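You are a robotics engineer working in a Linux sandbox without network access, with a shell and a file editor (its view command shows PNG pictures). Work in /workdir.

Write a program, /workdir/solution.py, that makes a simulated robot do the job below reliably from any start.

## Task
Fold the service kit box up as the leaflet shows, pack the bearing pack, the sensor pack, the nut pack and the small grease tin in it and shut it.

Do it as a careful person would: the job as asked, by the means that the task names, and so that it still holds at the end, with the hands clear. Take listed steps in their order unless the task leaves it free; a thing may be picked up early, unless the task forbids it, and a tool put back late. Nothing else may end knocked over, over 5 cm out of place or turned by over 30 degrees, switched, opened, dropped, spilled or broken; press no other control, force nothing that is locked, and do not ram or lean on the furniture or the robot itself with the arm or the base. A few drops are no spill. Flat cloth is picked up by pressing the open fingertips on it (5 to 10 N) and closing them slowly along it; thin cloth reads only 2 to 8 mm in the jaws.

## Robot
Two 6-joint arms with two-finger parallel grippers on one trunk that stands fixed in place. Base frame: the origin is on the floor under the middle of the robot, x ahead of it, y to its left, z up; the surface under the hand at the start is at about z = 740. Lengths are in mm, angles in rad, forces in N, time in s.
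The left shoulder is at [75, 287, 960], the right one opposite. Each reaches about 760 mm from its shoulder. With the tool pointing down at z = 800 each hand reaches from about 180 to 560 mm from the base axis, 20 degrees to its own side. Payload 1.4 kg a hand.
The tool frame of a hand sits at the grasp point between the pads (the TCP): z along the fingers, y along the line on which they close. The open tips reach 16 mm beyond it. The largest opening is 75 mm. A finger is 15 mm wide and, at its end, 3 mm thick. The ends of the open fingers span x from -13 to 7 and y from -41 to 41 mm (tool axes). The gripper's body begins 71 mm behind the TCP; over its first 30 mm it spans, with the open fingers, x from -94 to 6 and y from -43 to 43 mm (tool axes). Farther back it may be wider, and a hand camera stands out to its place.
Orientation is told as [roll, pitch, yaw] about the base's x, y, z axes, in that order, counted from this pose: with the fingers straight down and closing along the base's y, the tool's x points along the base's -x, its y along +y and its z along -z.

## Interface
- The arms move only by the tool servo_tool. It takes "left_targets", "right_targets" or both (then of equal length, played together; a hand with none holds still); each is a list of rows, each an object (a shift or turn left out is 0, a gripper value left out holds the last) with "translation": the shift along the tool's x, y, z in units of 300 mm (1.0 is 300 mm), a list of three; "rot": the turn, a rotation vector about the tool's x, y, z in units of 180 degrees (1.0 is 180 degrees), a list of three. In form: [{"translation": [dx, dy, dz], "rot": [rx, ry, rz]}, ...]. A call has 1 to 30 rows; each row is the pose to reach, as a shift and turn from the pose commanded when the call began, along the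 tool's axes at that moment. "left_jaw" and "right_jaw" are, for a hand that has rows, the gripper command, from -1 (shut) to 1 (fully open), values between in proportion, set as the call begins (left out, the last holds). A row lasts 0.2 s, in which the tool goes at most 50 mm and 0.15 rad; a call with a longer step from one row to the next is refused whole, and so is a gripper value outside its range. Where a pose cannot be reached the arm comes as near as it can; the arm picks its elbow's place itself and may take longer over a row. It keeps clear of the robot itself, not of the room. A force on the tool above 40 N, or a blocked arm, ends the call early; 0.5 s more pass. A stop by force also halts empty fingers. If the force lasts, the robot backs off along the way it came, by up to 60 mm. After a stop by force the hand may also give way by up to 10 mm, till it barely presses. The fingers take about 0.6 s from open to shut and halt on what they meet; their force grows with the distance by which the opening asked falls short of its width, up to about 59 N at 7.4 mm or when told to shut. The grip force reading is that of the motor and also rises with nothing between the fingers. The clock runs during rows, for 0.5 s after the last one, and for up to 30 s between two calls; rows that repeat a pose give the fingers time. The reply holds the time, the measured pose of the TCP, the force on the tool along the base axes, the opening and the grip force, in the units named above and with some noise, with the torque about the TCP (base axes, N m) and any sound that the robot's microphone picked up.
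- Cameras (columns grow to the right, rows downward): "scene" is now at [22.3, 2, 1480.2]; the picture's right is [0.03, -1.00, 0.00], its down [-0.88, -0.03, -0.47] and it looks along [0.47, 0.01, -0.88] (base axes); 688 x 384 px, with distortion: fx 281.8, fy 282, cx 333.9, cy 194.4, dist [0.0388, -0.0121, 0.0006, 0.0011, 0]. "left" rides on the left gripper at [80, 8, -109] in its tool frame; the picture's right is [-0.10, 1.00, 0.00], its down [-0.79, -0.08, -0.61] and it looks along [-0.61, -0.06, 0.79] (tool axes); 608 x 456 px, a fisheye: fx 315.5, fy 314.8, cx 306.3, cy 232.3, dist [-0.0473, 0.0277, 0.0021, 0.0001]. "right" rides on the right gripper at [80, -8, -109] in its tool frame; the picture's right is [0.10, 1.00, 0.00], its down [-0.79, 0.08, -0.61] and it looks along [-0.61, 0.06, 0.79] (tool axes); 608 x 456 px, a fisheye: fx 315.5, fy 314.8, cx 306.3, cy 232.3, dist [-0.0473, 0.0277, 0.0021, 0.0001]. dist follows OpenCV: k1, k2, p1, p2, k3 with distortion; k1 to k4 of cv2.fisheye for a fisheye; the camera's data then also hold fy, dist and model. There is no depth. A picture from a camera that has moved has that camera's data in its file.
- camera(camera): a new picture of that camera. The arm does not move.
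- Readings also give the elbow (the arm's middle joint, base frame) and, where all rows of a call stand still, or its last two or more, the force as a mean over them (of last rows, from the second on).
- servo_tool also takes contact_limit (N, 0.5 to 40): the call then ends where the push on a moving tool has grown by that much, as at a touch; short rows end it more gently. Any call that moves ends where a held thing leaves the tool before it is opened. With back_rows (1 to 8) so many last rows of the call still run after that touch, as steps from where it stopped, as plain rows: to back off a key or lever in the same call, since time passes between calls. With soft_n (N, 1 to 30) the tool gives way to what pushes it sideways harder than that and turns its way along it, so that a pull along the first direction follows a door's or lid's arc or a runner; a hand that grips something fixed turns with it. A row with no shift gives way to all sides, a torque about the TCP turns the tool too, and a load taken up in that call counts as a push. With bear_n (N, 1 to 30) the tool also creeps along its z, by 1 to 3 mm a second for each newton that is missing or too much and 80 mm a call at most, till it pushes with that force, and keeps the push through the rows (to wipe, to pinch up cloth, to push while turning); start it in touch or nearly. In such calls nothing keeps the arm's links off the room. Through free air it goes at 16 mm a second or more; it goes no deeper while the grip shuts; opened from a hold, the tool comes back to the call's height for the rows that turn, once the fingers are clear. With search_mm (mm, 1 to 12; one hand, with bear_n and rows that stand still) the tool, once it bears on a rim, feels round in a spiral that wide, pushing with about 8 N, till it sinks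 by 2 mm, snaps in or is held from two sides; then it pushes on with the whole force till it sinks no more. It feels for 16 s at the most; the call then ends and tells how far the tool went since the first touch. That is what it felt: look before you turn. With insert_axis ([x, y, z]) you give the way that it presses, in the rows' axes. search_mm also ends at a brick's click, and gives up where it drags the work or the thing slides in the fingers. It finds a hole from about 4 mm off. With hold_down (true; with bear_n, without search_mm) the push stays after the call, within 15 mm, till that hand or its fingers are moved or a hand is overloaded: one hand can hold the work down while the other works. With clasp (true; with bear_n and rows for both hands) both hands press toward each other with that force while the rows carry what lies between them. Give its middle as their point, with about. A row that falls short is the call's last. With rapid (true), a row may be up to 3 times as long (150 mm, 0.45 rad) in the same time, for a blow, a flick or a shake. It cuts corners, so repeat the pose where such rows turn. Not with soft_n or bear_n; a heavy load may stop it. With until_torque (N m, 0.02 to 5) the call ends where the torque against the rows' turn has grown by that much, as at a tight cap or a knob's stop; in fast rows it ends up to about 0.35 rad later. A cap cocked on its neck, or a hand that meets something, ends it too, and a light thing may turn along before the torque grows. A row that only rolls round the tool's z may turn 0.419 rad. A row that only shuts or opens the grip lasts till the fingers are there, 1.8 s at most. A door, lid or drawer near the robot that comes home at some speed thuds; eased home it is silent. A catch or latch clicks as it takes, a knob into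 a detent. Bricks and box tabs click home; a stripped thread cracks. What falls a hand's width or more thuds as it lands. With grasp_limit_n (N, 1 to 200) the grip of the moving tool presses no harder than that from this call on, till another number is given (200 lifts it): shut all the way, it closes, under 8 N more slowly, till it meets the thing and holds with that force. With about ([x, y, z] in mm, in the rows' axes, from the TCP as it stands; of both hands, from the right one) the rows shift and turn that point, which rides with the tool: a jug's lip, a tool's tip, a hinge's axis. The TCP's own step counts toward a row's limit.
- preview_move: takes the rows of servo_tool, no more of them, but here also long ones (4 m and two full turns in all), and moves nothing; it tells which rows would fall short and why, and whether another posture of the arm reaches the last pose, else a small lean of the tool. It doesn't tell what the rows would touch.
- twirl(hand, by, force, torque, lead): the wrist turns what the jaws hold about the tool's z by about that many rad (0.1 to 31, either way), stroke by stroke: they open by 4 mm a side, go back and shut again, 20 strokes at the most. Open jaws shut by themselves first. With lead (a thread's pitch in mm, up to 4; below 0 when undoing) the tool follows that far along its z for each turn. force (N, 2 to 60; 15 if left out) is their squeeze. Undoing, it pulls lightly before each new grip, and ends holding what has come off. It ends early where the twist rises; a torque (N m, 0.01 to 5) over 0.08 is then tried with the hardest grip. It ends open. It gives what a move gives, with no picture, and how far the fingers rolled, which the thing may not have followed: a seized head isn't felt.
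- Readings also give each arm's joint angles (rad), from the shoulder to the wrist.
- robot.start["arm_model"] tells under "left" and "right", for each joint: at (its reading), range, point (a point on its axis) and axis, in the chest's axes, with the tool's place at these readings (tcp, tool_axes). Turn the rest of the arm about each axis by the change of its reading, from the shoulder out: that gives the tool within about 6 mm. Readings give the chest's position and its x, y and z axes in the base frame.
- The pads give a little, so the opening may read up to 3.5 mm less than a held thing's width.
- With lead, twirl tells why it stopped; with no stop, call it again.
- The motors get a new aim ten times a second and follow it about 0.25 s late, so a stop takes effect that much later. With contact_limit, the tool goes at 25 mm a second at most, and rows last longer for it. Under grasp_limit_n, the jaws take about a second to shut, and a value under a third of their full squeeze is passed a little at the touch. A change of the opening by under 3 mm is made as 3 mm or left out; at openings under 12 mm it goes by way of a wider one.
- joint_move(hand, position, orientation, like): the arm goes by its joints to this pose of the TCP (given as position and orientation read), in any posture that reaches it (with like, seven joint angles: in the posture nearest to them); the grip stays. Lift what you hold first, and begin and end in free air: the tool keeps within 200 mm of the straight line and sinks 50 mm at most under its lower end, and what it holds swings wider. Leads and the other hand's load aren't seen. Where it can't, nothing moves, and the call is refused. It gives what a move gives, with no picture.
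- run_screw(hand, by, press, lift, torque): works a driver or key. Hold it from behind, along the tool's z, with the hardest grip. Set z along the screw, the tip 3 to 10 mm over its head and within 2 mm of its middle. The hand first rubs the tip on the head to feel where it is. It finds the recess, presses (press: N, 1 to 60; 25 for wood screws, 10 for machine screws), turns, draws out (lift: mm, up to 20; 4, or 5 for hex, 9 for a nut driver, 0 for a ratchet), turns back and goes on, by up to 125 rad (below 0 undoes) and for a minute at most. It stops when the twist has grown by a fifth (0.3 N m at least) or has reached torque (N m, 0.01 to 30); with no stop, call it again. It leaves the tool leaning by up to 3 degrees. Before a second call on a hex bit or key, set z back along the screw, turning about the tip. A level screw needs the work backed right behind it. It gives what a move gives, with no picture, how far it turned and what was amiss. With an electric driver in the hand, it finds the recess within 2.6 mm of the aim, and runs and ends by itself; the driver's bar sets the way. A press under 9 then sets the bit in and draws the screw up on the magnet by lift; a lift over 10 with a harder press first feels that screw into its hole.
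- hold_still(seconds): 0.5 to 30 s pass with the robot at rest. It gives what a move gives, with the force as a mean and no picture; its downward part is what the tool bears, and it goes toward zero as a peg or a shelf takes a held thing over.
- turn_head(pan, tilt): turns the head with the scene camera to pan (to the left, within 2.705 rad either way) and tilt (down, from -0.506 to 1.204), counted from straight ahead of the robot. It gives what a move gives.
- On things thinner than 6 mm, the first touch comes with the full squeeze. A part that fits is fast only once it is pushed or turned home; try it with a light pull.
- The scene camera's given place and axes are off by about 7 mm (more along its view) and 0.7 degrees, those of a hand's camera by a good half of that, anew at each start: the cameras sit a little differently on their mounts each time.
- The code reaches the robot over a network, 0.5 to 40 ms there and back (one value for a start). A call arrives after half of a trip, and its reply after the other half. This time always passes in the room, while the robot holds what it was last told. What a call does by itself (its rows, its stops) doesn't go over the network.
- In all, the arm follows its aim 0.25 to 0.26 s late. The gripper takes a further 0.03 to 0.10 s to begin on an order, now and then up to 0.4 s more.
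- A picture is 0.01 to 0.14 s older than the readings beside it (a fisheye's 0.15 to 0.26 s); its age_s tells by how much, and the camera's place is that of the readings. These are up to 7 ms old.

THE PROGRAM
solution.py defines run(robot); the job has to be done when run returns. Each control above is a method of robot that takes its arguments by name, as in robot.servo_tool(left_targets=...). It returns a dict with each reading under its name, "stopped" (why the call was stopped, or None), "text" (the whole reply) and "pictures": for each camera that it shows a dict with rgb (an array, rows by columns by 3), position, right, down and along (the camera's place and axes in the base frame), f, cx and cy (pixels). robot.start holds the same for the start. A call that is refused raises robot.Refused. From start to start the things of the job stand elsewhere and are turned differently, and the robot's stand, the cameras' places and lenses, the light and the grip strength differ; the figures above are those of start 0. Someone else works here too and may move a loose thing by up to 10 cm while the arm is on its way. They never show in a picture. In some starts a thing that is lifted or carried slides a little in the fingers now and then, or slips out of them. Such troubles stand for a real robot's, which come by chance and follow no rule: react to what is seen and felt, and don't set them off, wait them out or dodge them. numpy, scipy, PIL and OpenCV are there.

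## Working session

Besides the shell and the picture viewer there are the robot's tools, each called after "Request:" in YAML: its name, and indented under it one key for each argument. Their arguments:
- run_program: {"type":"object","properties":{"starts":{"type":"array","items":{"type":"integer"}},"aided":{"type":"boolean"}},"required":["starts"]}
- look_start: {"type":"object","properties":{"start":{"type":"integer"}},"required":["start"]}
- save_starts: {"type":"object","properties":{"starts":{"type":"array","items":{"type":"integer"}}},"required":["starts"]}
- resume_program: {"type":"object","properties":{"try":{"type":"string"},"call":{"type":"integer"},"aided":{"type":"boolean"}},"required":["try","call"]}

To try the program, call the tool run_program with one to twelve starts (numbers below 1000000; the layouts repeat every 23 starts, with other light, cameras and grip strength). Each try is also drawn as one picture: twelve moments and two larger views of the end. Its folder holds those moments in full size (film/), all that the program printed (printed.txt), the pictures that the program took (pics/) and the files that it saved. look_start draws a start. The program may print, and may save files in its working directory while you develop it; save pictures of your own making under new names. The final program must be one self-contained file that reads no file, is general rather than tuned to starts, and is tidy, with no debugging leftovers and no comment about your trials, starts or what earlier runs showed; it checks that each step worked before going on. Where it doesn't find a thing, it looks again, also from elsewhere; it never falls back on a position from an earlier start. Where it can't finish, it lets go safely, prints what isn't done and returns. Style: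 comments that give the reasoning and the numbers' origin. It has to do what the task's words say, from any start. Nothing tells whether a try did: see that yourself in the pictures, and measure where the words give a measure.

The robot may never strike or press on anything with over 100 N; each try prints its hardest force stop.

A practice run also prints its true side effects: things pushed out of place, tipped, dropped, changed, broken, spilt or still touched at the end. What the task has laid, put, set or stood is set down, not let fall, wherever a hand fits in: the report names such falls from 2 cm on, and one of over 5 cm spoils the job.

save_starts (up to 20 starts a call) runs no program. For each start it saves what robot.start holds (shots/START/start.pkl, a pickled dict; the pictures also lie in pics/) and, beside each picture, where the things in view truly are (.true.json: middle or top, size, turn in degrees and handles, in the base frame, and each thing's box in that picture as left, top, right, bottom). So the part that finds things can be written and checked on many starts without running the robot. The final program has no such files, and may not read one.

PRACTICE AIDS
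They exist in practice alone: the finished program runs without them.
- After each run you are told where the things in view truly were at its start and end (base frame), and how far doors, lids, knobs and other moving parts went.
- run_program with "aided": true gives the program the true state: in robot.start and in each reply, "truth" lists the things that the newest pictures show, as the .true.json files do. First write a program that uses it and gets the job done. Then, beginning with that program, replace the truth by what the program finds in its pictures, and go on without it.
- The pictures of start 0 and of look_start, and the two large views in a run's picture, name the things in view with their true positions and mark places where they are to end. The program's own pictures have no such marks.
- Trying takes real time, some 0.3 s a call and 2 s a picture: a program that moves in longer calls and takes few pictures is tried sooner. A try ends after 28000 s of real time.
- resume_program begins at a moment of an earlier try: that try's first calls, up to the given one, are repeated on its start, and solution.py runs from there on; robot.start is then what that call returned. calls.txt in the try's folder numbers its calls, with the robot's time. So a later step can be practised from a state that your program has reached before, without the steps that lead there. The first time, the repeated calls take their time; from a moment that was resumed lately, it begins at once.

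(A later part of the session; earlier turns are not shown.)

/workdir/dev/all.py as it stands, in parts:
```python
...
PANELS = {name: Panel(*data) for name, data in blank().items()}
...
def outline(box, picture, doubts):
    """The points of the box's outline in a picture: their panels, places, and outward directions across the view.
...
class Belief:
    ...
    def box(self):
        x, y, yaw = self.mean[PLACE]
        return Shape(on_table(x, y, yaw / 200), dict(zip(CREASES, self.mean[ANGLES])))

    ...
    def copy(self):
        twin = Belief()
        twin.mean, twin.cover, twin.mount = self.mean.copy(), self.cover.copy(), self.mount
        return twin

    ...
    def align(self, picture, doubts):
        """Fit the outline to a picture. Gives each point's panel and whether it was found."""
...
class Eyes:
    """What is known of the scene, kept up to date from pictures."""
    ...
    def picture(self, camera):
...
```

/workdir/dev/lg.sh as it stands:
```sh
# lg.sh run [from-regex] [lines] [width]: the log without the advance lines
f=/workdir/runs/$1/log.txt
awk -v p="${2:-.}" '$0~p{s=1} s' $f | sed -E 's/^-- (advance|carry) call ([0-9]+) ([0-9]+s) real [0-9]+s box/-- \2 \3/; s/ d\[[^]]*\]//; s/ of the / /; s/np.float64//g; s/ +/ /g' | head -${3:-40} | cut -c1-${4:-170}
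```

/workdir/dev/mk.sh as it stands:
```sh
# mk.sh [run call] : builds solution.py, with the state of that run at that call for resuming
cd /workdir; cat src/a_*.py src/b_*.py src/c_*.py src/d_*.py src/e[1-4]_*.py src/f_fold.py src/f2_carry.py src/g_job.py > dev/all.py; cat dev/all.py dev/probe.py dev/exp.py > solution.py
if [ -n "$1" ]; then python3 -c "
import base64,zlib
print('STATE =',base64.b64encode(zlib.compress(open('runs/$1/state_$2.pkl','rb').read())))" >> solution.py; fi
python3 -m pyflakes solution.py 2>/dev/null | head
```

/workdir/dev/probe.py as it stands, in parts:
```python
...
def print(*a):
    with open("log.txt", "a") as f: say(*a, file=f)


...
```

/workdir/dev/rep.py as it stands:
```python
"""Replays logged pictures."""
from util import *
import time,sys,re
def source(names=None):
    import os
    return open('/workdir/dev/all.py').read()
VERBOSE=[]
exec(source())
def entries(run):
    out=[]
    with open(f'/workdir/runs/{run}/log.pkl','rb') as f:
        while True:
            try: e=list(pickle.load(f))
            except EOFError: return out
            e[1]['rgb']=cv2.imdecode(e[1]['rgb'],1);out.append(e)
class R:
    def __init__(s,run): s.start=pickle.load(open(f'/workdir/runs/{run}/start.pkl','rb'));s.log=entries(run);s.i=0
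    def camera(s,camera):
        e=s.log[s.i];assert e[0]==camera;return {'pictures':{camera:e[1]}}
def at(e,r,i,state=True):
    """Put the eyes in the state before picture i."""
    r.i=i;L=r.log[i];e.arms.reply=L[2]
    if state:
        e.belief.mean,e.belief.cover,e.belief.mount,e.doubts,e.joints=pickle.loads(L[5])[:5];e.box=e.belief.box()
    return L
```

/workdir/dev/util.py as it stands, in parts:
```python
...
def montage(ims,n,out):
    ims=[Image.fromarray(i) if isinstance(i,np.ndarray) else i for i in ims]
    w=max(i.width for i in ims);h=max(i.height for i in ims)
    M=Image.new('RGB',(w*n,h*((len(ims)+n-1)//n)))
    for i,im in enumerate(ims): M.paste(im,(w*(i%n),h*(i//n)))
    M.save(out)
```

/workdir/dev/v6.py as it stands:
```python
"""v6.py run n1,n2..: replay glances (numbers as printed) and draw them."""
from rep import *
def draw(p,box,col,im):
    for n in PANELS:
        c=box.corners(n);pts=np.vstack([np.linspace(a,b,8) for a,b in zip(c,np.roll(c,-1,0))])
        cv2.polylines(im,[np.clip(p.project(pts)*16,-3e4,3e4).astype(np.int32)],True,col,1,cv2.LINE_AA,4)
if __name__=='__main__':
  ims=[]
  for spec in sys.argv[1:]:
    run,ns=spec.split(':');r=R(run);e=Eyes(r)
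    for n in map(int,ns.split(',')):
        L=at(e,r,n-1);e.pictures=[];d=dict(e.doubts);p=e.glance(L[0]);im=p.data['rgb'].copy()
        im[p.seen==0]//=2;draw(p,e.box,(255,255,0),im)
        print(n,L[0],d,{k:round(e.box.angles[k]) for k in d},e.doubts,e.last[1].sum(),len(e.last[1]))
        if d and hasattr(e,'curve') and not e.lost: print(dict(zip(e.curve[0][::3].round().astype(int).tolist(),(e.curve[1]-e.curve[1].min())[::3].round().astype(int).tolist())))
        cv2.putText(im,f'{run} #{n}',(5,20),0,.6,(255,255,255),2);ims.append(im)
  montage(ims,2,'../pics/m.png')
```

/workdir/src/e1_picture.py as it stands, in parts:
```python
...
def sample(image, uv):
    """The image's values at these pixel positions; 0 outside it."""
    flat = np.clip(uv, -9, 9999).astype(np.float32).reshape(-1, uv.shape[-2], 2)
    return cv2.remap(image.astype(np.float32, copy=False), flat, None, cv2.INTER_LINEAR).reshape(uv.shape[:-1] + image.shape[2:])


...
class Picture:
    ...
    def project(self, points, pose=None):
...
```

Request:
resume_program:
  try: "068_start1"
  call: 401
  aided: true

```text
start 1: the program ran to its end; ended at 1053 s after 39 calls; force stops 0; side effects: none; picture: runs/069_start1/film.png
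truly, at the start (base frame, mm): service kit box middle [389.0, 69.0, 741.0], turned -3.0 degrees; bearing pack middle [422.0, -259.0, 749.0], turned 171.0 degrees; service kit box inside top [389.0, 71.0, 743.0], turned -3.0 degrees; sensor pack middle [522.0, -142.0, 749.0], turned 13.0 degrees; nut pack middle [259.0, -225.0, 749.0], turned 166.0 degrees; small grease tin middle [281.0, -153.0, 749.0], turned -7.0 degrees; service kit box left side middle [272.0, 75.0, 741.0], turned to 0.0 degrees (shut 90.0, open 0.0); service kit box left front ear middle [267.0, -28.0, 741.0], turned to -0.0 degrees (shut 90.0, open 0.0); service kit box left back ear middle [277.0, 176.0, 741.0], turned to 0.0 degrees (shut 90.0, open 0.0); service kit box front wall middle [384.0, -33.0, 741.0], turned to -0.0 degrees (shut 90.0, open 0.0); service kit box wall top middle [383.0, -62.0, 741.0], turned to -0.0 degrees (shut 90.0, open 0.0); service kit box back wall middle [394.0, 171.0, 741.0], turned to -0.0 degrees (shut 90.0, open 0.0); service kit box inner wall middle [382.0, -90.0, 741.0], turned to -0.0 degrees (shut 90.0, open 0.0); service kit box left lid wing middle [292.0, 276.0, 741.0], turned to 0.0 degrees (shut 90.0, open 0.0); service kit box right side middle [506.0, 64.0, 741.0], turned to 0.0 degrees (shut 90.0, open 0.0); service kit box right front ear middle [501.0, -39.0, 741.0], turned to -0.0 degrees (shut 90.0, open 0.0)
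truly, at the end (base frame, mm): service kit box middle [405.0, 15.0, 742.0], turned -11.0 degrees; service kit box inside top [405.0, 17.0, 743.0], turned -11.0 degrees; nut pack middle [259.0, -225.0, 749.0], turned 166.0 degrees; small grease tin middle [281.0, -153.0, 749.0], turned -7.0 degrees; service kit box back wall middle [424.0, 115.0, 742.0], turned to -0.0 degrees (shut 90.0, open 0.0); service kit box lid middle [443.0, 210.0, 741.0], turned to 0.0 degrees (shut 90.0, open 0.0); service kit box left lid wing middle [340.0, 234.0, 749.0], turned to 21.5 degrees (shut 90.0, open 0.0); service kit box right back ear middle [481.0, 76.0, 768.0], turned to 87.6 degrees (shut 90.0, open 0.0); service kit box left back ear middle [357.0, 101.0, 767.0], turned to 86.2 degrees (shut 90.0, open 0.0); service kit box right lid wing middle [548.0, 193.0, 742.0], turned to 1.3 degrees (shut 90.0, open 0.0); service kit box lid flap middle [460.0, 300.0, 749.0], turned to 21.0 degrees (shut 90.0, open 0.0); service kit box right side middle [495.0, -3.0, 767.0], turned to 89.0 degrees (shut 90.0, open 0.0); service kit box left side middle [315.0, 32.0, 767.0], turned to 89.9 degrees (shut 90.0, open 0.0); service kit box wall top middle [391.0, -57.0, 793.0], turned to 83.7 degrees (shut 90.0, open 0.0); service kit box front wall middle [390.0, -61.0, 767.0], turned to 89.5 degrees (shut 90.0, open 0.0); leaflet middle [710.0, 128.0, 873.0], turned -97.0 degrees
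truly, parts that move: service kit box left side turns from 90 (shut) to 0 (open) degrees: 0 at the start, 0 to 138.9 on the way, 89.9 at the end; service kit box left front ear turns from 90 (shut) to 0 (open) degrees: -0 at the start, -6.4 to 149.2 on the way, 89.6 at the end; service kit box left back ear turns from 90 (shut) to 0 (open) degrees: 0 at the start, -6.6 to 150 on the way, 86.2 at the end; service kit box front wall turns from 90 (shut) to 0 (open) degrees: -0 at the start, -0.2 to 92.4 on the way, 89.5 at the end; service kit box wall top turns from 90 (shut) to 0 (open) degrees: -0 at the start, -20.4 to 85.6 on the way, 83.7 at the end; service kit box back wall turns from 90 (shut) to 0 (open) degrees: -0 at the start, -1.2 to 4.1 on the way, -0 at the end; service kit box inner wall turns from 90 (shut) to 0 (open) degrees: -0 at the start, -0 to 131.5 on the way, 95.4 at the end; service kit box left lid wing turns from 90 (shut) to 0 (open) degrees: 0 at the start, 0 to 41.8 on the way, 21.5 at the end
DONE
end call 440 1053s real 77s cpu 10s
```

```bash
cd /workdir; sh dev/lg.sh 069_start1 . 40 | grep -v "^step . r"
```

```text
-- 401 993s [405.4 16. -10.8]
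== sweep wing-: left 34 [0, [0.3, 0.0, -1.0]] (0, 190) call 401
step 0 l w-=21 l=0 [-162.6 199.6 50.1] [-158.6 197.4 52.3] [0. 0. 0.] [ 0.6 0.7 -0.8] 0.0
step 1 l w-=21 l=0 [-152.8 202.6 2.7] [-145.9 199.8 4. ] [0. 0. 0.] [-2.8 2.2 8.5] 0.0
step 2 l w-=21 l=0 [-151.7 202.2 2.1] [-128.9 199.8 4. ] [0. 0. 0.] [-8.7 3.9 18.9] 0.0
step 3 l w-=21 l=0 [-150.4 202.7 2.5] [-128.9 199.8 4. ] [ 5.2 -0. -2. ] [-13. 2.5 19.4] 0.0
steer 3.8+0.0 lag 0.1 give 7.7 l w-=22 l=0 [-125.9 202.7 10.8] [-124.9 199.9 10.3] [6.2 0. 0.3] [-6.8 1.5 1.4] 0.0
steer 3.8+0.0 lag 6.5 give 9.9 l w-=30 l=0 [-123.9 203.2 15.6] [-117.6 199.9 18.2] [ 5.4 -0. -0.5] [-6.8 1.3 1. ] 0.0
steer 4.1+0.5 lag 12.9 give 10.8 l w-=37 l=0 [-121. 203.2 20.5] [-108.5 199.8 24.2] [ 5. -0. -0.] [-6.5 -0. 1.1] 0.0
steer 5.1+1.3 lag 24.4 give 10.4 l w-=34 l=0 [-121.5 202.9 18.9] [-98.2 199.3 27.2] [6.4 0. 0.8] [-10. 1.9 4.1] 0.0
steer 6.4+3.0 lag 30.2 give 8.8 l w-=33 l=0 [-121. 203.3 18.3] [-90.1 199. 27.8] [ 9.3 -0. -0.6] [-16.3 0.8 5.7] 0.0
steer 6.4+5.4 lag 33.8 give 6.4 l w-=25 l=0 [-123.4 203.6 12.8] [-83. 199. 27.6] [11.1 -0. -3.7] [-15.6 1. 6.8] 0.0
steer 6.4+8.4 lag 30.8 give 3.8 l w-=14 l=0 [-125.7 204.2 5.5] [-76.1 199. 25.4] [12.4 -0. -8. ] [-14.8 0.7 3.9] 0.0
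steer 6.4+8.4 lag 24.9 give 1.8 l w-=12 l=0 [-127. 204.2 3. ] [-70.1 199. 21.5] [ 10. -0. -10.8] [-15.3 0.7 13.6] 0.0
steer 6.4+8.4 lag 17.0 give 0.8 l w-=12 l=0 [-128. 204.7 2. ] [-65.5 199. 16. ] [ 6.9 -0. -13. ] [-12.9 2.5 23.1] 0.0
steer 6.4+8.4 lag 17.0 give 0.8 l w-=12 l=0 [-128. 204.7 2. ] [-65.5 199. 16. ] [ 6.9 -0. -13. ] [-13.4 2.6 22.9] 0.0
steer 6.4+8.4 lag 17.0 give 0.8 l w-=12 l=0 [-128. 204.7 2. ] [-65.5 199. 16. ] [ 6.9 -0. -13. ] [-13.2 2.1 23.4] 0.0
steer 6.4+8.4 lag 17.0 give 0.8 l w-=12 l=0 [-128. 204.7 2. ] [-65.5 199. 16. ] [ 6.9 -0. -13. ] [-12.3 1.6 23.9] 0.0
step 13 l w-=15 l=0 [-128.5 202.4 5.3] [-70.1 199. 21.5] [0. 0. 0.] [-4.6 1.3 1.1] 0.0
step 14 l w-=23 l=0 [-126.6 202.6 11.2] [-76.1 199. 25.4] [0. 0. 0.] [-5.8 1.2 1.3] 0.0
step 15 l w-=26 l=0 [-126. 203.3 13.1] [-83. 199. 27.6] [0. 0. 0.] [-3. 1.3 0.2] 0.0
step 16 l w-=29 l=0 [-125. 203.2 14.7] [-90.1 199. 27.8] [0. 0. 0.] [-1.9 1. 0.6] 0.0
step 17 l w-=31 l=0 [-124.6 203.6 16.4] [-98.2 199.3 27.2] [0. 0. 0.] [-3. 0. -1.8] 0.0
step 18 l w-=22 l=0 [-112.4 199.3 79.1] [-112.2 196.7 80.4] [0. 0. 0.] [-0.3 -0.1 0. ] 0.0
 #3 r 1053s 49/56 e[1 1 0] w-=23?(22)
 #4 l 1053s 70/71 e[1 1 -0] w-=22(22)
```

```bash
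cd /workdir/dev; export OMP_NUM_THREADS=1 OPENBLAS_NUM_THREADS=1; cat > v9.py <<'E'
"""v9.py run:n : found (green) and missing (red) outline points, enlarged"""
from rep import *
from v6 import draw
ims=[]
for spec in sys.argv[1:]:
    run,ns=spec.split(':');r=R(run);e=Eyes(r)
    for n in map(int,ns.split(',')):
        L=at(e,r,n-1);p=e.picture(L[0]);b=e.belief.copy();panels,found=b.align(p,e.doubts)
        P,pts,_=outline(b.box(),p,e.doubts);uv=p.project(pts);u=sample(p.seen,uv)>.9;uv=uv[u];P=P[u]
        im=p.data['rgb'].copy();im[p.seen==0]//=2
        if len(uv)!=len(found): print('len',len(uv),len(found));found=np.resize(found,len(uv))
        for x,f in zip(uv,found): cv2.circle(im,tuple(x.round().astype(int)),1,(0,255,255) if f else (255,0,0),-1)
        print(n,{list(PANELS)[i]:f'{found[P==i].sum()}/{(P==i).sum()}' for i in set(P)},{k:round(v) for k,v in b.box().angles.items()},{k:round(v['now']) for k,v in L[3].items() if 'now' in v})
        ims.append(im)
montage(ims,2,'../pics/m.png')
E
python3 v9.py 068_start4:82,89
```

```text
82 {'floor': '26/27', 'front': '40/40', 'top': '0/1', 'inner': '1/1', 'lid': '1/8', 'flap': '3/3', 'side+': '18/25', 'front ear+': '5/14', 'side-': '16/27', 'front ear-': '5/15', 'back ear-': '0/2', 'wing-': '11/13'} {'front': 89, 'top': 77, 'inner': 98, 'back': 1, 'lid': -1, 'flap': 22, 'side+': 88, 'front ear+': 85, 'back ear+': 87, 'wing+': 89, 'side-': 92, 'front ear-': 86, 'back ear-': 86, 'wing-': 93} {'side-': 91, 'front ear-': 90, 'back ear-': 87, 'front': 90, 'top': 78, 'inner': 101, 'back': 0, 'wing-': 92, 'side+': 89, 'front ear+': 90, 'flap': 22, 'lid': 0, 'wing+': 91, 'back ear+': 87}
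89 {'floor': '26/27', 'front': '40/40', 'top': '0/1', 'lid': '1/7', 'flap': '4/4', 'side+': '17/24', 'front ear+': '5/14', 'side-': '17/27', 'front ear-': '4/14', 'back ear-': '0/1', 'wing-': '10/15'} {'front': 90, 'top': 77, 'inner': 98, 'back': 1, 'lid': -1, 'flap': 22, 'side+': 88, 'front ear+': 85, 'back ear+': 87, 'wing+': 90, 'side-': 93, 'front ear-': 86, 'back ear-': 85, 'wing-': 93} {'side-': 91, 'front ear-': 90, 'back ear-': 87, 'front': 90, 'top': 78, 'inner': 101, 'back': 0, 'wing-': 92, 'side+': 89, 'front ear+': 90, 'flap': 22, 'lid': 0, 'wing+': 91, 'back ear+': 87}
```

View /workdir/pics/m.png

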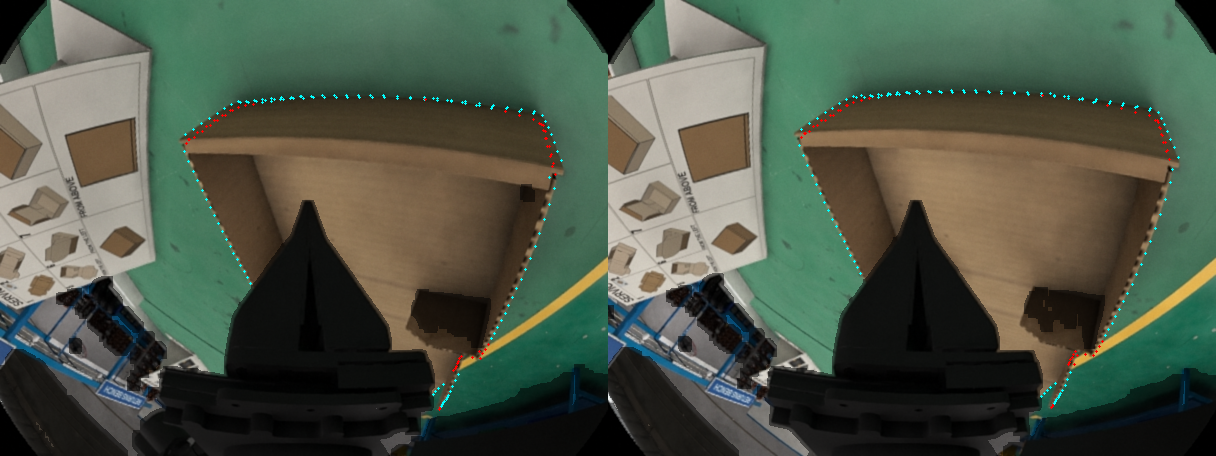

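```bash
cd /workdir; wc -l src/*.py dev/probe.py dev/exp*.py dev/mk.sh; cat src/a_geom.py src/b_box.py
```

```text
   278 src/a_geom.py
   116 src/b_box.py
   161 src/c_arms.py
   237 src/d_space.py
   115 src/e1_picture.py
   216 src/e2_belief.py
    97 src/e3_things.py
   176 src/e4_eyes.py
    77 src/f2_carry.py
   426 src/f_fold.py
   272 src/g_job.py
   109 dev/probe.py
     9 dev/exp.py
    39 dev/exp_cal.py
     9 dev/exp_once.py
    10 dev/exp_shut.py
     6 dev/mk.sh
  2353 total
import re
from collections import Counter
from functools import partial

import cv2
import numpy as np
from scipy.spatial.transform import Rotation

HANDS = ("left", "right")
OTHER = {"left": "right", "right": "left"}
TABLE = 740.0                      # height of the table top, from the task
UP = np.array([0.0, 0.0, 1.0])


class Trouble(Exception):
    """A step did not work; it may be tried again."""


class Defeat(Exception):
    """The job cannot be finished."""


# ---------------------------------------------------------------- frames
# Poses are 4 x 4 matrices; lengths are in mm, and angles in the job's steps are in degrees.

def unit(v):
    v = np.asarray(v, float)
    return v / np.linalg.norm(v)


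def rotation(vector):
    return cv2.Rodrigues(np.asarray(vector, float))[0]


def rotvec(R):
    return Rotation.from_matrix(R).as_rotvec()


def rx(a):
    c, s = np.cos(a), np.sin(a)
    return np.array([[1, 0, 0], [0, c, -s], [0, s, c]])


def ry(a):
    c, s = np.cos(a), np.sin(a)
    return np.array([[c, 0, s], [0, 1, 0], [-s, 0, c]])


def rz(a):
    c, s = np.cos(a), np.sin(a)
    return np.array([[c, -s, 0], [s, c, 0], [0, 0, 1]])


def sin(degrees):
    return np.sin(np.radians(degrees))


def cos(degrees):
    return np.cos(np.radians(degrees))


def frame(p=(0, 0, 0), R=None):
    T = np.eye(4)
    T[:3, 3] = p
    if R is not None:
        T[:3, :3] = R
    return T


def inverse(T):
    return frame(-T[:3, :3].T @ T[:3, 3], T[:3, :3].T)


def apply(T, points):
    return np.asarray(points, float) @ T[:3, :3].T + T[:3, 3]


def turn(T, vectors):
    return np.asarray(vectors, float) @ T[:3, :3].T


def separation(A, B):
    """Distance (mm) and angle (rad) between two poses."""
    trace = np.sum(A[:3, :3] * B[:3, :3])
    return np.linalg.norm(A[:3, 3] - B[:3, 3]), np.arccos(np.clip((trace - 1) / 2, -1, 1))


def blend(A, B, s, about=(0, 0, 0)):
    """The pose at the fraction s from A to B; the point `about` of the tool goes straight."""
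    R = A[:3, :3] @ rotation(s * rotvec(A[:3, :3].T @ B[:3, :3]))
    return frame((1 - s) * apply(A, about) + s * apply(B, about) - R @ about, R)


def axes(z, x):
    """The rotation whose z is given and whose x is as near to the given one as can be."""
    z = unit(z)
    x = unit(np.asarray(x, float) - z * np.dot(x, z))
    return np.stack([x, np.cross(z, x), z], 1)


def raised(T, height):
    return frame((0, 0, height)) @ T


def on_table(x, y, yaw):
    return frame((x, y, TABLE), rz(yaw))


# ---------------------------------------------------------------- the arms
# Link lengths and joint ranges are those of robot.start["arm_model"], without its locked third joint.

DOWN = np.diag([-1.0, 1.0, -1.0])
SIGN = {"left": -1.0, "right": 1.0}
Q_LOW = np.array([-2.583, -1.536, 0.5, -1.536, 0.035, -2.059])       # the elbow is kept from stretching
Q_HIGH = np.array([3.019, 2.059, 3.054, 1.536, 3.107, 2.059])
TOOL = np.array([[0.0, 0, 1], [0, 1, 0], [-1, 0, 0]])
TIP = 16.0                         # the fingertips reach this far beyond the TCP


def shoulder(hand):
    return np.array([60, -300 * SIGN[hand], 960.0])


def links(hand, q):
    s = SIGN[hand]
    T1 = frame(shoulder(hand), rz(s * q[0]))
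    T2 = T1 @ frame((20, 0, 0), ry(q[1]))
    T3 = T2 @ frame((0, 0, 264), ry(q[2] - np.pi / 2))
    T4 = T3 @ frame((245, 0, 60), ry(q[3]))
    T5 = T4 @ frame((73.9, 0, 0), rz(-s * (q[4] - np.pi / 2)))
    T6 = T5 @ frame((0, 0, 0), rx(s * q[5]))
    return T1, T2, T3, T4, T5, T6, T6 @ frame((166.4, 0, -44), TOOL)


def forward(hand, q):
    return links(hand, q)[-1]


def joint_room(q):
    return min((q - Q_LOW).min(), (Q_HIGH - q).min())


def solve(hand, T):
    """Joint angles for a tool pose, and the room left to the nearest limit (below 0: out of reach)."""
    s = SIGN[hand]
    R = T[:3, :3]
    w = T[:3, 3] - 166.4 * R[:, 2] - 44 * R[:, 0] - shoulder(hand)
    pan = np.arctan2(w[1], w[0])
    M = rz(-pan) @ R @ TOOL.T
    swing = np.arcsin(np.clip(M[1, 0], -1, 1))
    pitch = np.arctan2(-M[2, 0], M[0, 0])
    roll = np.arctan2(-M[1, 2], M[1, 1])
    r, z = np.hypot(w[0], w[1]) - 20 - 73.9 * np.cos(pitch), w[2] + 73.9 * np.sin(pitch)
    forearm, span = np.hypot(245, 60), np.hypot(r, z)
    bend = np.arccos(np.clip((span ** 2 - 264 ** 2 - forearm ** 2) / (2 * 264 * forearm), -1, 1))
    lift = np.arctan2(r, z) - np.arctan2(forearm * np.sin(bend), 264 + forearm * np.cos(bend))
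    elbow = bend + np.arctan2(60, 245)
    wrist = (pitch - lift - elbow + 1.5 * np.pi) % (2 * np.pi) - np.pi
    q = np.array([s * pan, lift, elbow, wrist, np.pi / 2 - s * swing, s * roll])
    return q, joint_room(q) - max(span - 264 - forearm, 0) / 100


def joint_axes(hand, L):
    s = SIGN[hand]
    return np.array([s * L[0][:3, 2], L[1][:3, 1], L[2][:3, 1], L[3][:3, 1], -s * L[4][:3, 2], s * L[5][:3, 0]])


def joint_torques(hand, q, force, point):
    """Torques (N m) with which the joints exert this force at a point of the tool."""
    L = links(hand, q)
    arms = apply(L[6], point) - np.array([T[:3, 3] for T in L[:6]])
    return np.cross(joint_axes(hand, L), arms) @ force / 1000


def gravity_torques(hand, q):
    """Rough torques of the arm's own weight; only their pattern matters, their scale is fitted."""
    L = links(hand, q)
    A = joint_axes(hand, L)
    torques, moment, total = np.zeros(6), np.zeros(3), 0.0
    for j, centre, mass in ((5, (70, 0, 0), 0.9), (4, (0, 0, 0), 0.0), (3, (40, 0, 0), 0.5),
                            (2, (120, 0, 50), 1.0), (1, (0, 0, 130), 1.2)):
        moment = moment + mass * apply(L[j], centre)
        total += mass
        lever = moment - total * L[j][:3, 3]
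        torques[j] = 9.81e-3 * (A[j, 1] * lever[0] - A[j, 0] * lever[1])
    return torques


def nudge(x):
    """A small motion: mm, and turns as mm at a lever of 200 mm."""
    return frame(x[:3], rotation(np.asarray(x[3:6]) / 200))


def bending(hand, q, errors):
    """What the joints truly add to the motors' angles: offsets, and sag under the arm's weight."""
    return (errors[:6] + gravity_torques(hand, q) * errors[6:12]) / 100


def misplacement(hand, errors):
    S = frame(shoulder(hand))
    return S @ nudge(errors[12:18]) @ inverse(S)


def true_pose(hand, q, errors):
    """Where the tool is when the motors read q."""
    return misplacement(hand, errors) @ forward(hand, q + bending(hand, q, errors)) @ nudge(errors[18:24])


def motor_angles(hand, pose, errors):
    """Motor angles that truly bring the tool to this pose, and the room to their limits."""
    bent, room = solve(hand, inverse(misplacement(hand, errors)) @ pose @ inverse(nudge(errors[18:24])))
    if room < -0.1:
        return bent, room
    q = bent - bending(hand, bent - bending(hand, bent, errors), errors)
    return q, min(room + 0.1, joint_room(q))


def read_pose(reply, hand):
    return frame(reply[hand + "_position"], Rotation.from_euler("xyz", reply[hand + "_orientation"]).as_matrix() @ DOWN)


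# ---------------------------------------------------------------- the arms' bulk, as balls (x, y, z, radius)

def string(a, b, radius, count):
    return [(*p, radius) for p in np.linspace(a, b, count)]


def finger_balls():
    """One finger with its pad at y = 0: a wedge, measured in the hand cameras' pictures."""
    balls = []
    for z, thick, back in ((14.5, 3, -6), (7, 4, -12), (0, 5.3, -18), (-8, 7, -23), (-16, 9, -29), (-28, 14.5, -37),
                           (-42, 20, -47), (-56, 25, -66)):
        r = thick / 2
        balls += string((6 - r, r, z), (back + r, r, z), r, 3 if z > 5 else 4)
    return np.array(balls)


FINGER = finger_balls()
WRIST = np.array(string((0, -12, 0), (0, 12, 0), 33, 2) + string((20, 0, 30), (74, 0, 58), 31, 3))
FOREARM = np.array(string((0, 0, 0), (50, 0, 55), 42, 3) + string((80, 0, 60), (235, 0, 60), 33, 7))
UPPER_ARM = np.array(string((0, 0, 40), (0, 0, 240), 42, 6))
_hand_balls = {}


def hand_balls(hand, opening):
    """Fingers first, then the gripper's body, its motor and the camera on its stalk."""
    key = hand, round(opening)
    if key not in _hand_balls:
        finger = FINGER + (0, key[1] / 2, 0, 0)
        half, y = max(50, key[1] / 2 + 28) - 12, -8 * SIGN[hand]
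        rest = [b for x in (-82, -57, -31, -5) for b in string((x, -half, -76), (x, half, -76), 12.5, 6)]
        rest += string((-44, 0, -105), (-44, 0, -180), 30, 4)
        rest += string((-10, y, -112), (65, y, -114), 10, 5) + [(88, y, -119, 24)]
        _hand_balls[key] = np.vstack([finger, finger * (1, -1, 1, 1), rest])
    return _hand_balls[key]


def place_balls(T, balls):
    return np.column_stack([apply(T, balls[:, :3]), balls[:, 3]])


def arm_balls(hand, q, opening, tool=None):
    L = links(hand, q)
    return np.vstack([place_balls(L[6] if tool is None else tool, hand_balls(hand, opening)),
                      place_balls(L[3], WRIST), place_balls(L[2], FOREARM), place_balls(L[1], UPPER_ARM)])


def ball_gap(A, B):
    a, b = A[:, :3], B[:, :3]
    squares = (a * a).sum(1)[:, None] + (b * b).sum(1) - 2 * a @ b.T
    return (np.sqrt(np.maximum(squares, 0)) - A[:, 3, None] - B[:, 3]).min()


def trunk_gap(balls):
    """Gap to the plate that the arms stand on: it ends at x = 168, between z = 873 and 893."""
    balls = balls[:-len(UPPER_ARM)]
    d = np.column_stack([balls[:, 0] - 168, abs(balls[:, 2] - 883) - 10])
    return (np.linalg.norm(np.maximum(d, 0), axis=1) + np.minimum(d.max(1), 0) - balls[:, 3]).min()


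# ---------------------------------------------------------------- the box
# The blank, measured in pictures of it. Its frame: origin under the middle of the floor, y toward the lid.
# Names end in + or - for the two halves. Each panel: parent, a point of its crease, the way it runs
# from the crease when flat, and its convex outline.

CARD = 3.0


def blank():
    def both(*half):
        return list(half) + [(-x, y) for x, y in half[::-1]]

    panels = {
        "floor": (None, (0, 0), (1, 0), both((91.5, -76.6), (91.5, 76.7))),
        "front": ("floor", (0, -76.6), (0, -1), both((92, -127.55), (92, -76.6))),
        "top": ("front", (0, -127.55), (0, -1), both((89, -134.4), (90, -127.55))),
        "inner": ("top", (0, -134.4), (0, -1), both((86.5, -182.7), (89, -134.4))),
        "back": ("floor", (0, 76.7), (0, 1), both((91, 76.7), (91, 127.4))),
        "lid": ("back", (0, 127.4), (0, 1), both((87, 127.4), (87, 270.4))),
        "flap": ("lid", (0, 270.4), (0, 1), both((82, 270.4), (70, 313.4))),
    }
    for end, s in (("+", 1), ("-", -1)):
        def half(*points):
            return [(s * x, y) for x, y in points[::s]]

        panels["side" + end] = ("floor", (s * 91.5, 0), (s, 0),
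                                half((91.5, -73.2), (142.9, -73.2), (142.9, 73.2), (91.5, 73.2)))
        panels["front ear" + end] = ("side" + end, (s * 117, -73.2), (0, -1),
                                     half((93.5, -131.8), (131.5, -131.8), (141, -112), (141, -73.2), (93.5, -73.2)))
        panels["back ear" + end] = ("side" + end, (s * 117, 73.2), (0, 1),
                                    half((93.5, 73.2), (141, 73.2), (141, 112), (131.5, 131.8), (93.5, 131.8)))
        panels["wing" + end] = ("lid", (s * 87, 199), (s, 0),
                                half((87, 134), (100.5, 139.5), (114, 153), (123, 168), (129.6, 182), (129.6, 248),
                                     (87, 264.3)))
    return panels


class Panel:
    def __init__(self, parent, point, way, outline):
        self.parent = parent
        # The crease's frame: x along the flat panel, z toward the inside of the box; folding turns x toward z.
        self.crease = frame((*point, CARD / 2), axes(UP, (*way, 0)))
        self.outline = np.array(outline, float)
        sides = np.roll(self.outline, -1, 0) - self.outline
        self.normals = sides[:, ::-1] * (1, -1) / np.linalg.norm(sides, axis=1)[:, None]
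        self.offsets = (self.normals * self.outline).sum(1)
        self.length = ((self.outline - point) @ way).max()


PANELS = {name: Panel(*data) for name, data in blank().items()}
CREASES = [name for name in PANELS if name != "floor"]
SIDES = ("side-", "side+")
NORMALS = np.array([np.resize(panel.normals, (7, 2)).T for panel in PANELS.values()])
OFFSETS = np.array([np.resize(panel.offsets, (1, 7)) for panel in PANELS.values()])
# Each panel as a solid: the planes (a, b, c, d) of its rims and faces; inside it, ax + by + cz + d is below 0.
PLANES = np.array([np.vstack([np.column_stack([normals.T, np.zeros(7), -offsets[0]]), (0, 0, -1, 0), (0, 0, 1, -CARD)]).T
                   for normals, offsets in zip(NORMALS, OFFSETS)])


def among(names):
    return np.array([name in names for name in PANELS])


def with_children(name):
    return [name] + [other for child in CREASES if PANELS[child].parent == name for other in with_children(child)]


def panel_frames(base, angles):
    """For each panel, the motion that takes its points in the flat blank to their place."""
    frames = {"floor": base}
    for name in CREASES:
        panel = PANELS[name]
        fold = frame(R=ry(-np.radians(angles[name])))
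        frames[name] = frames[panel.parent] @ panel.crease @ fold @ inverse(panel.crease)
    return frames


class Shape:
    """The box in one pose and state of folding."""

    def __init__(self, base, angles):
        self.base, self.angles = base, dict(angles)
        self.frames = panel_frames(base, angles)
        self.backward = np.array([inverse(self.frames[name]) for name in PANELS])

    def but(self, angles=(), base=None):
        return Shape(self.base if base is None else base, {**self.angles, **dict(angles)})

    def crease(self, name, along=0.0, fold=0.0):
        panel = PANELS[name]
        return self.frames[panel.parent] @ panel.crease @ frame((0, along, 0), ry(-np.radians(fold)))

    def corners(self, name):
        outline = PANELS[name].outline
        return apply(self.frames[name], np.column_stack([outline, np.full(len(outline), CARD / 2)]))

    def lies_flat(self, name):
        return self.corners(name)[:, 2].max() < TABLE + 8

    def gaps(self, balls):
        """From each panel (rows, in the order of PANELS) to each ball (columns)."""
        p = balls[:, :3] @ self.backward[:, :3, :3].transpose(0, 2, 1) + self.backward[:, None, :3, 3]
        beside = np.maximum((p[..., :2] @ NORMALS - OFFSETS).max(2), 0)
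        return np.hypot(beside, p[..., 2] - CARD / 2) - balls[:, 3] - CARD / 2

    def hits(self, origin, rays, names=PANELS):
        """How far each ray (columns) goes till it meets each of these panels (rows); infinite where it misses."""
        chosen = among(names)
        back, planes = self.backward[chosen], PLANES[chosen]
        room = -(back @ np.append(origin, 1))[:, None] @ planes
        rate = rays.astype(np.float32) @ (back[:, :3, :3].transpose(0, 2, 1) @ planes[:, :3]).astype(np.float32)
        way = room.astype(np.float32) / (rate + 1e-12)
        enter, leave = np.where(rate < 0, way, 0).max(2), np.where(rate < 0, np.inf, way).min(2)
        return np.where(enter < leave, enter, np.inf)
```

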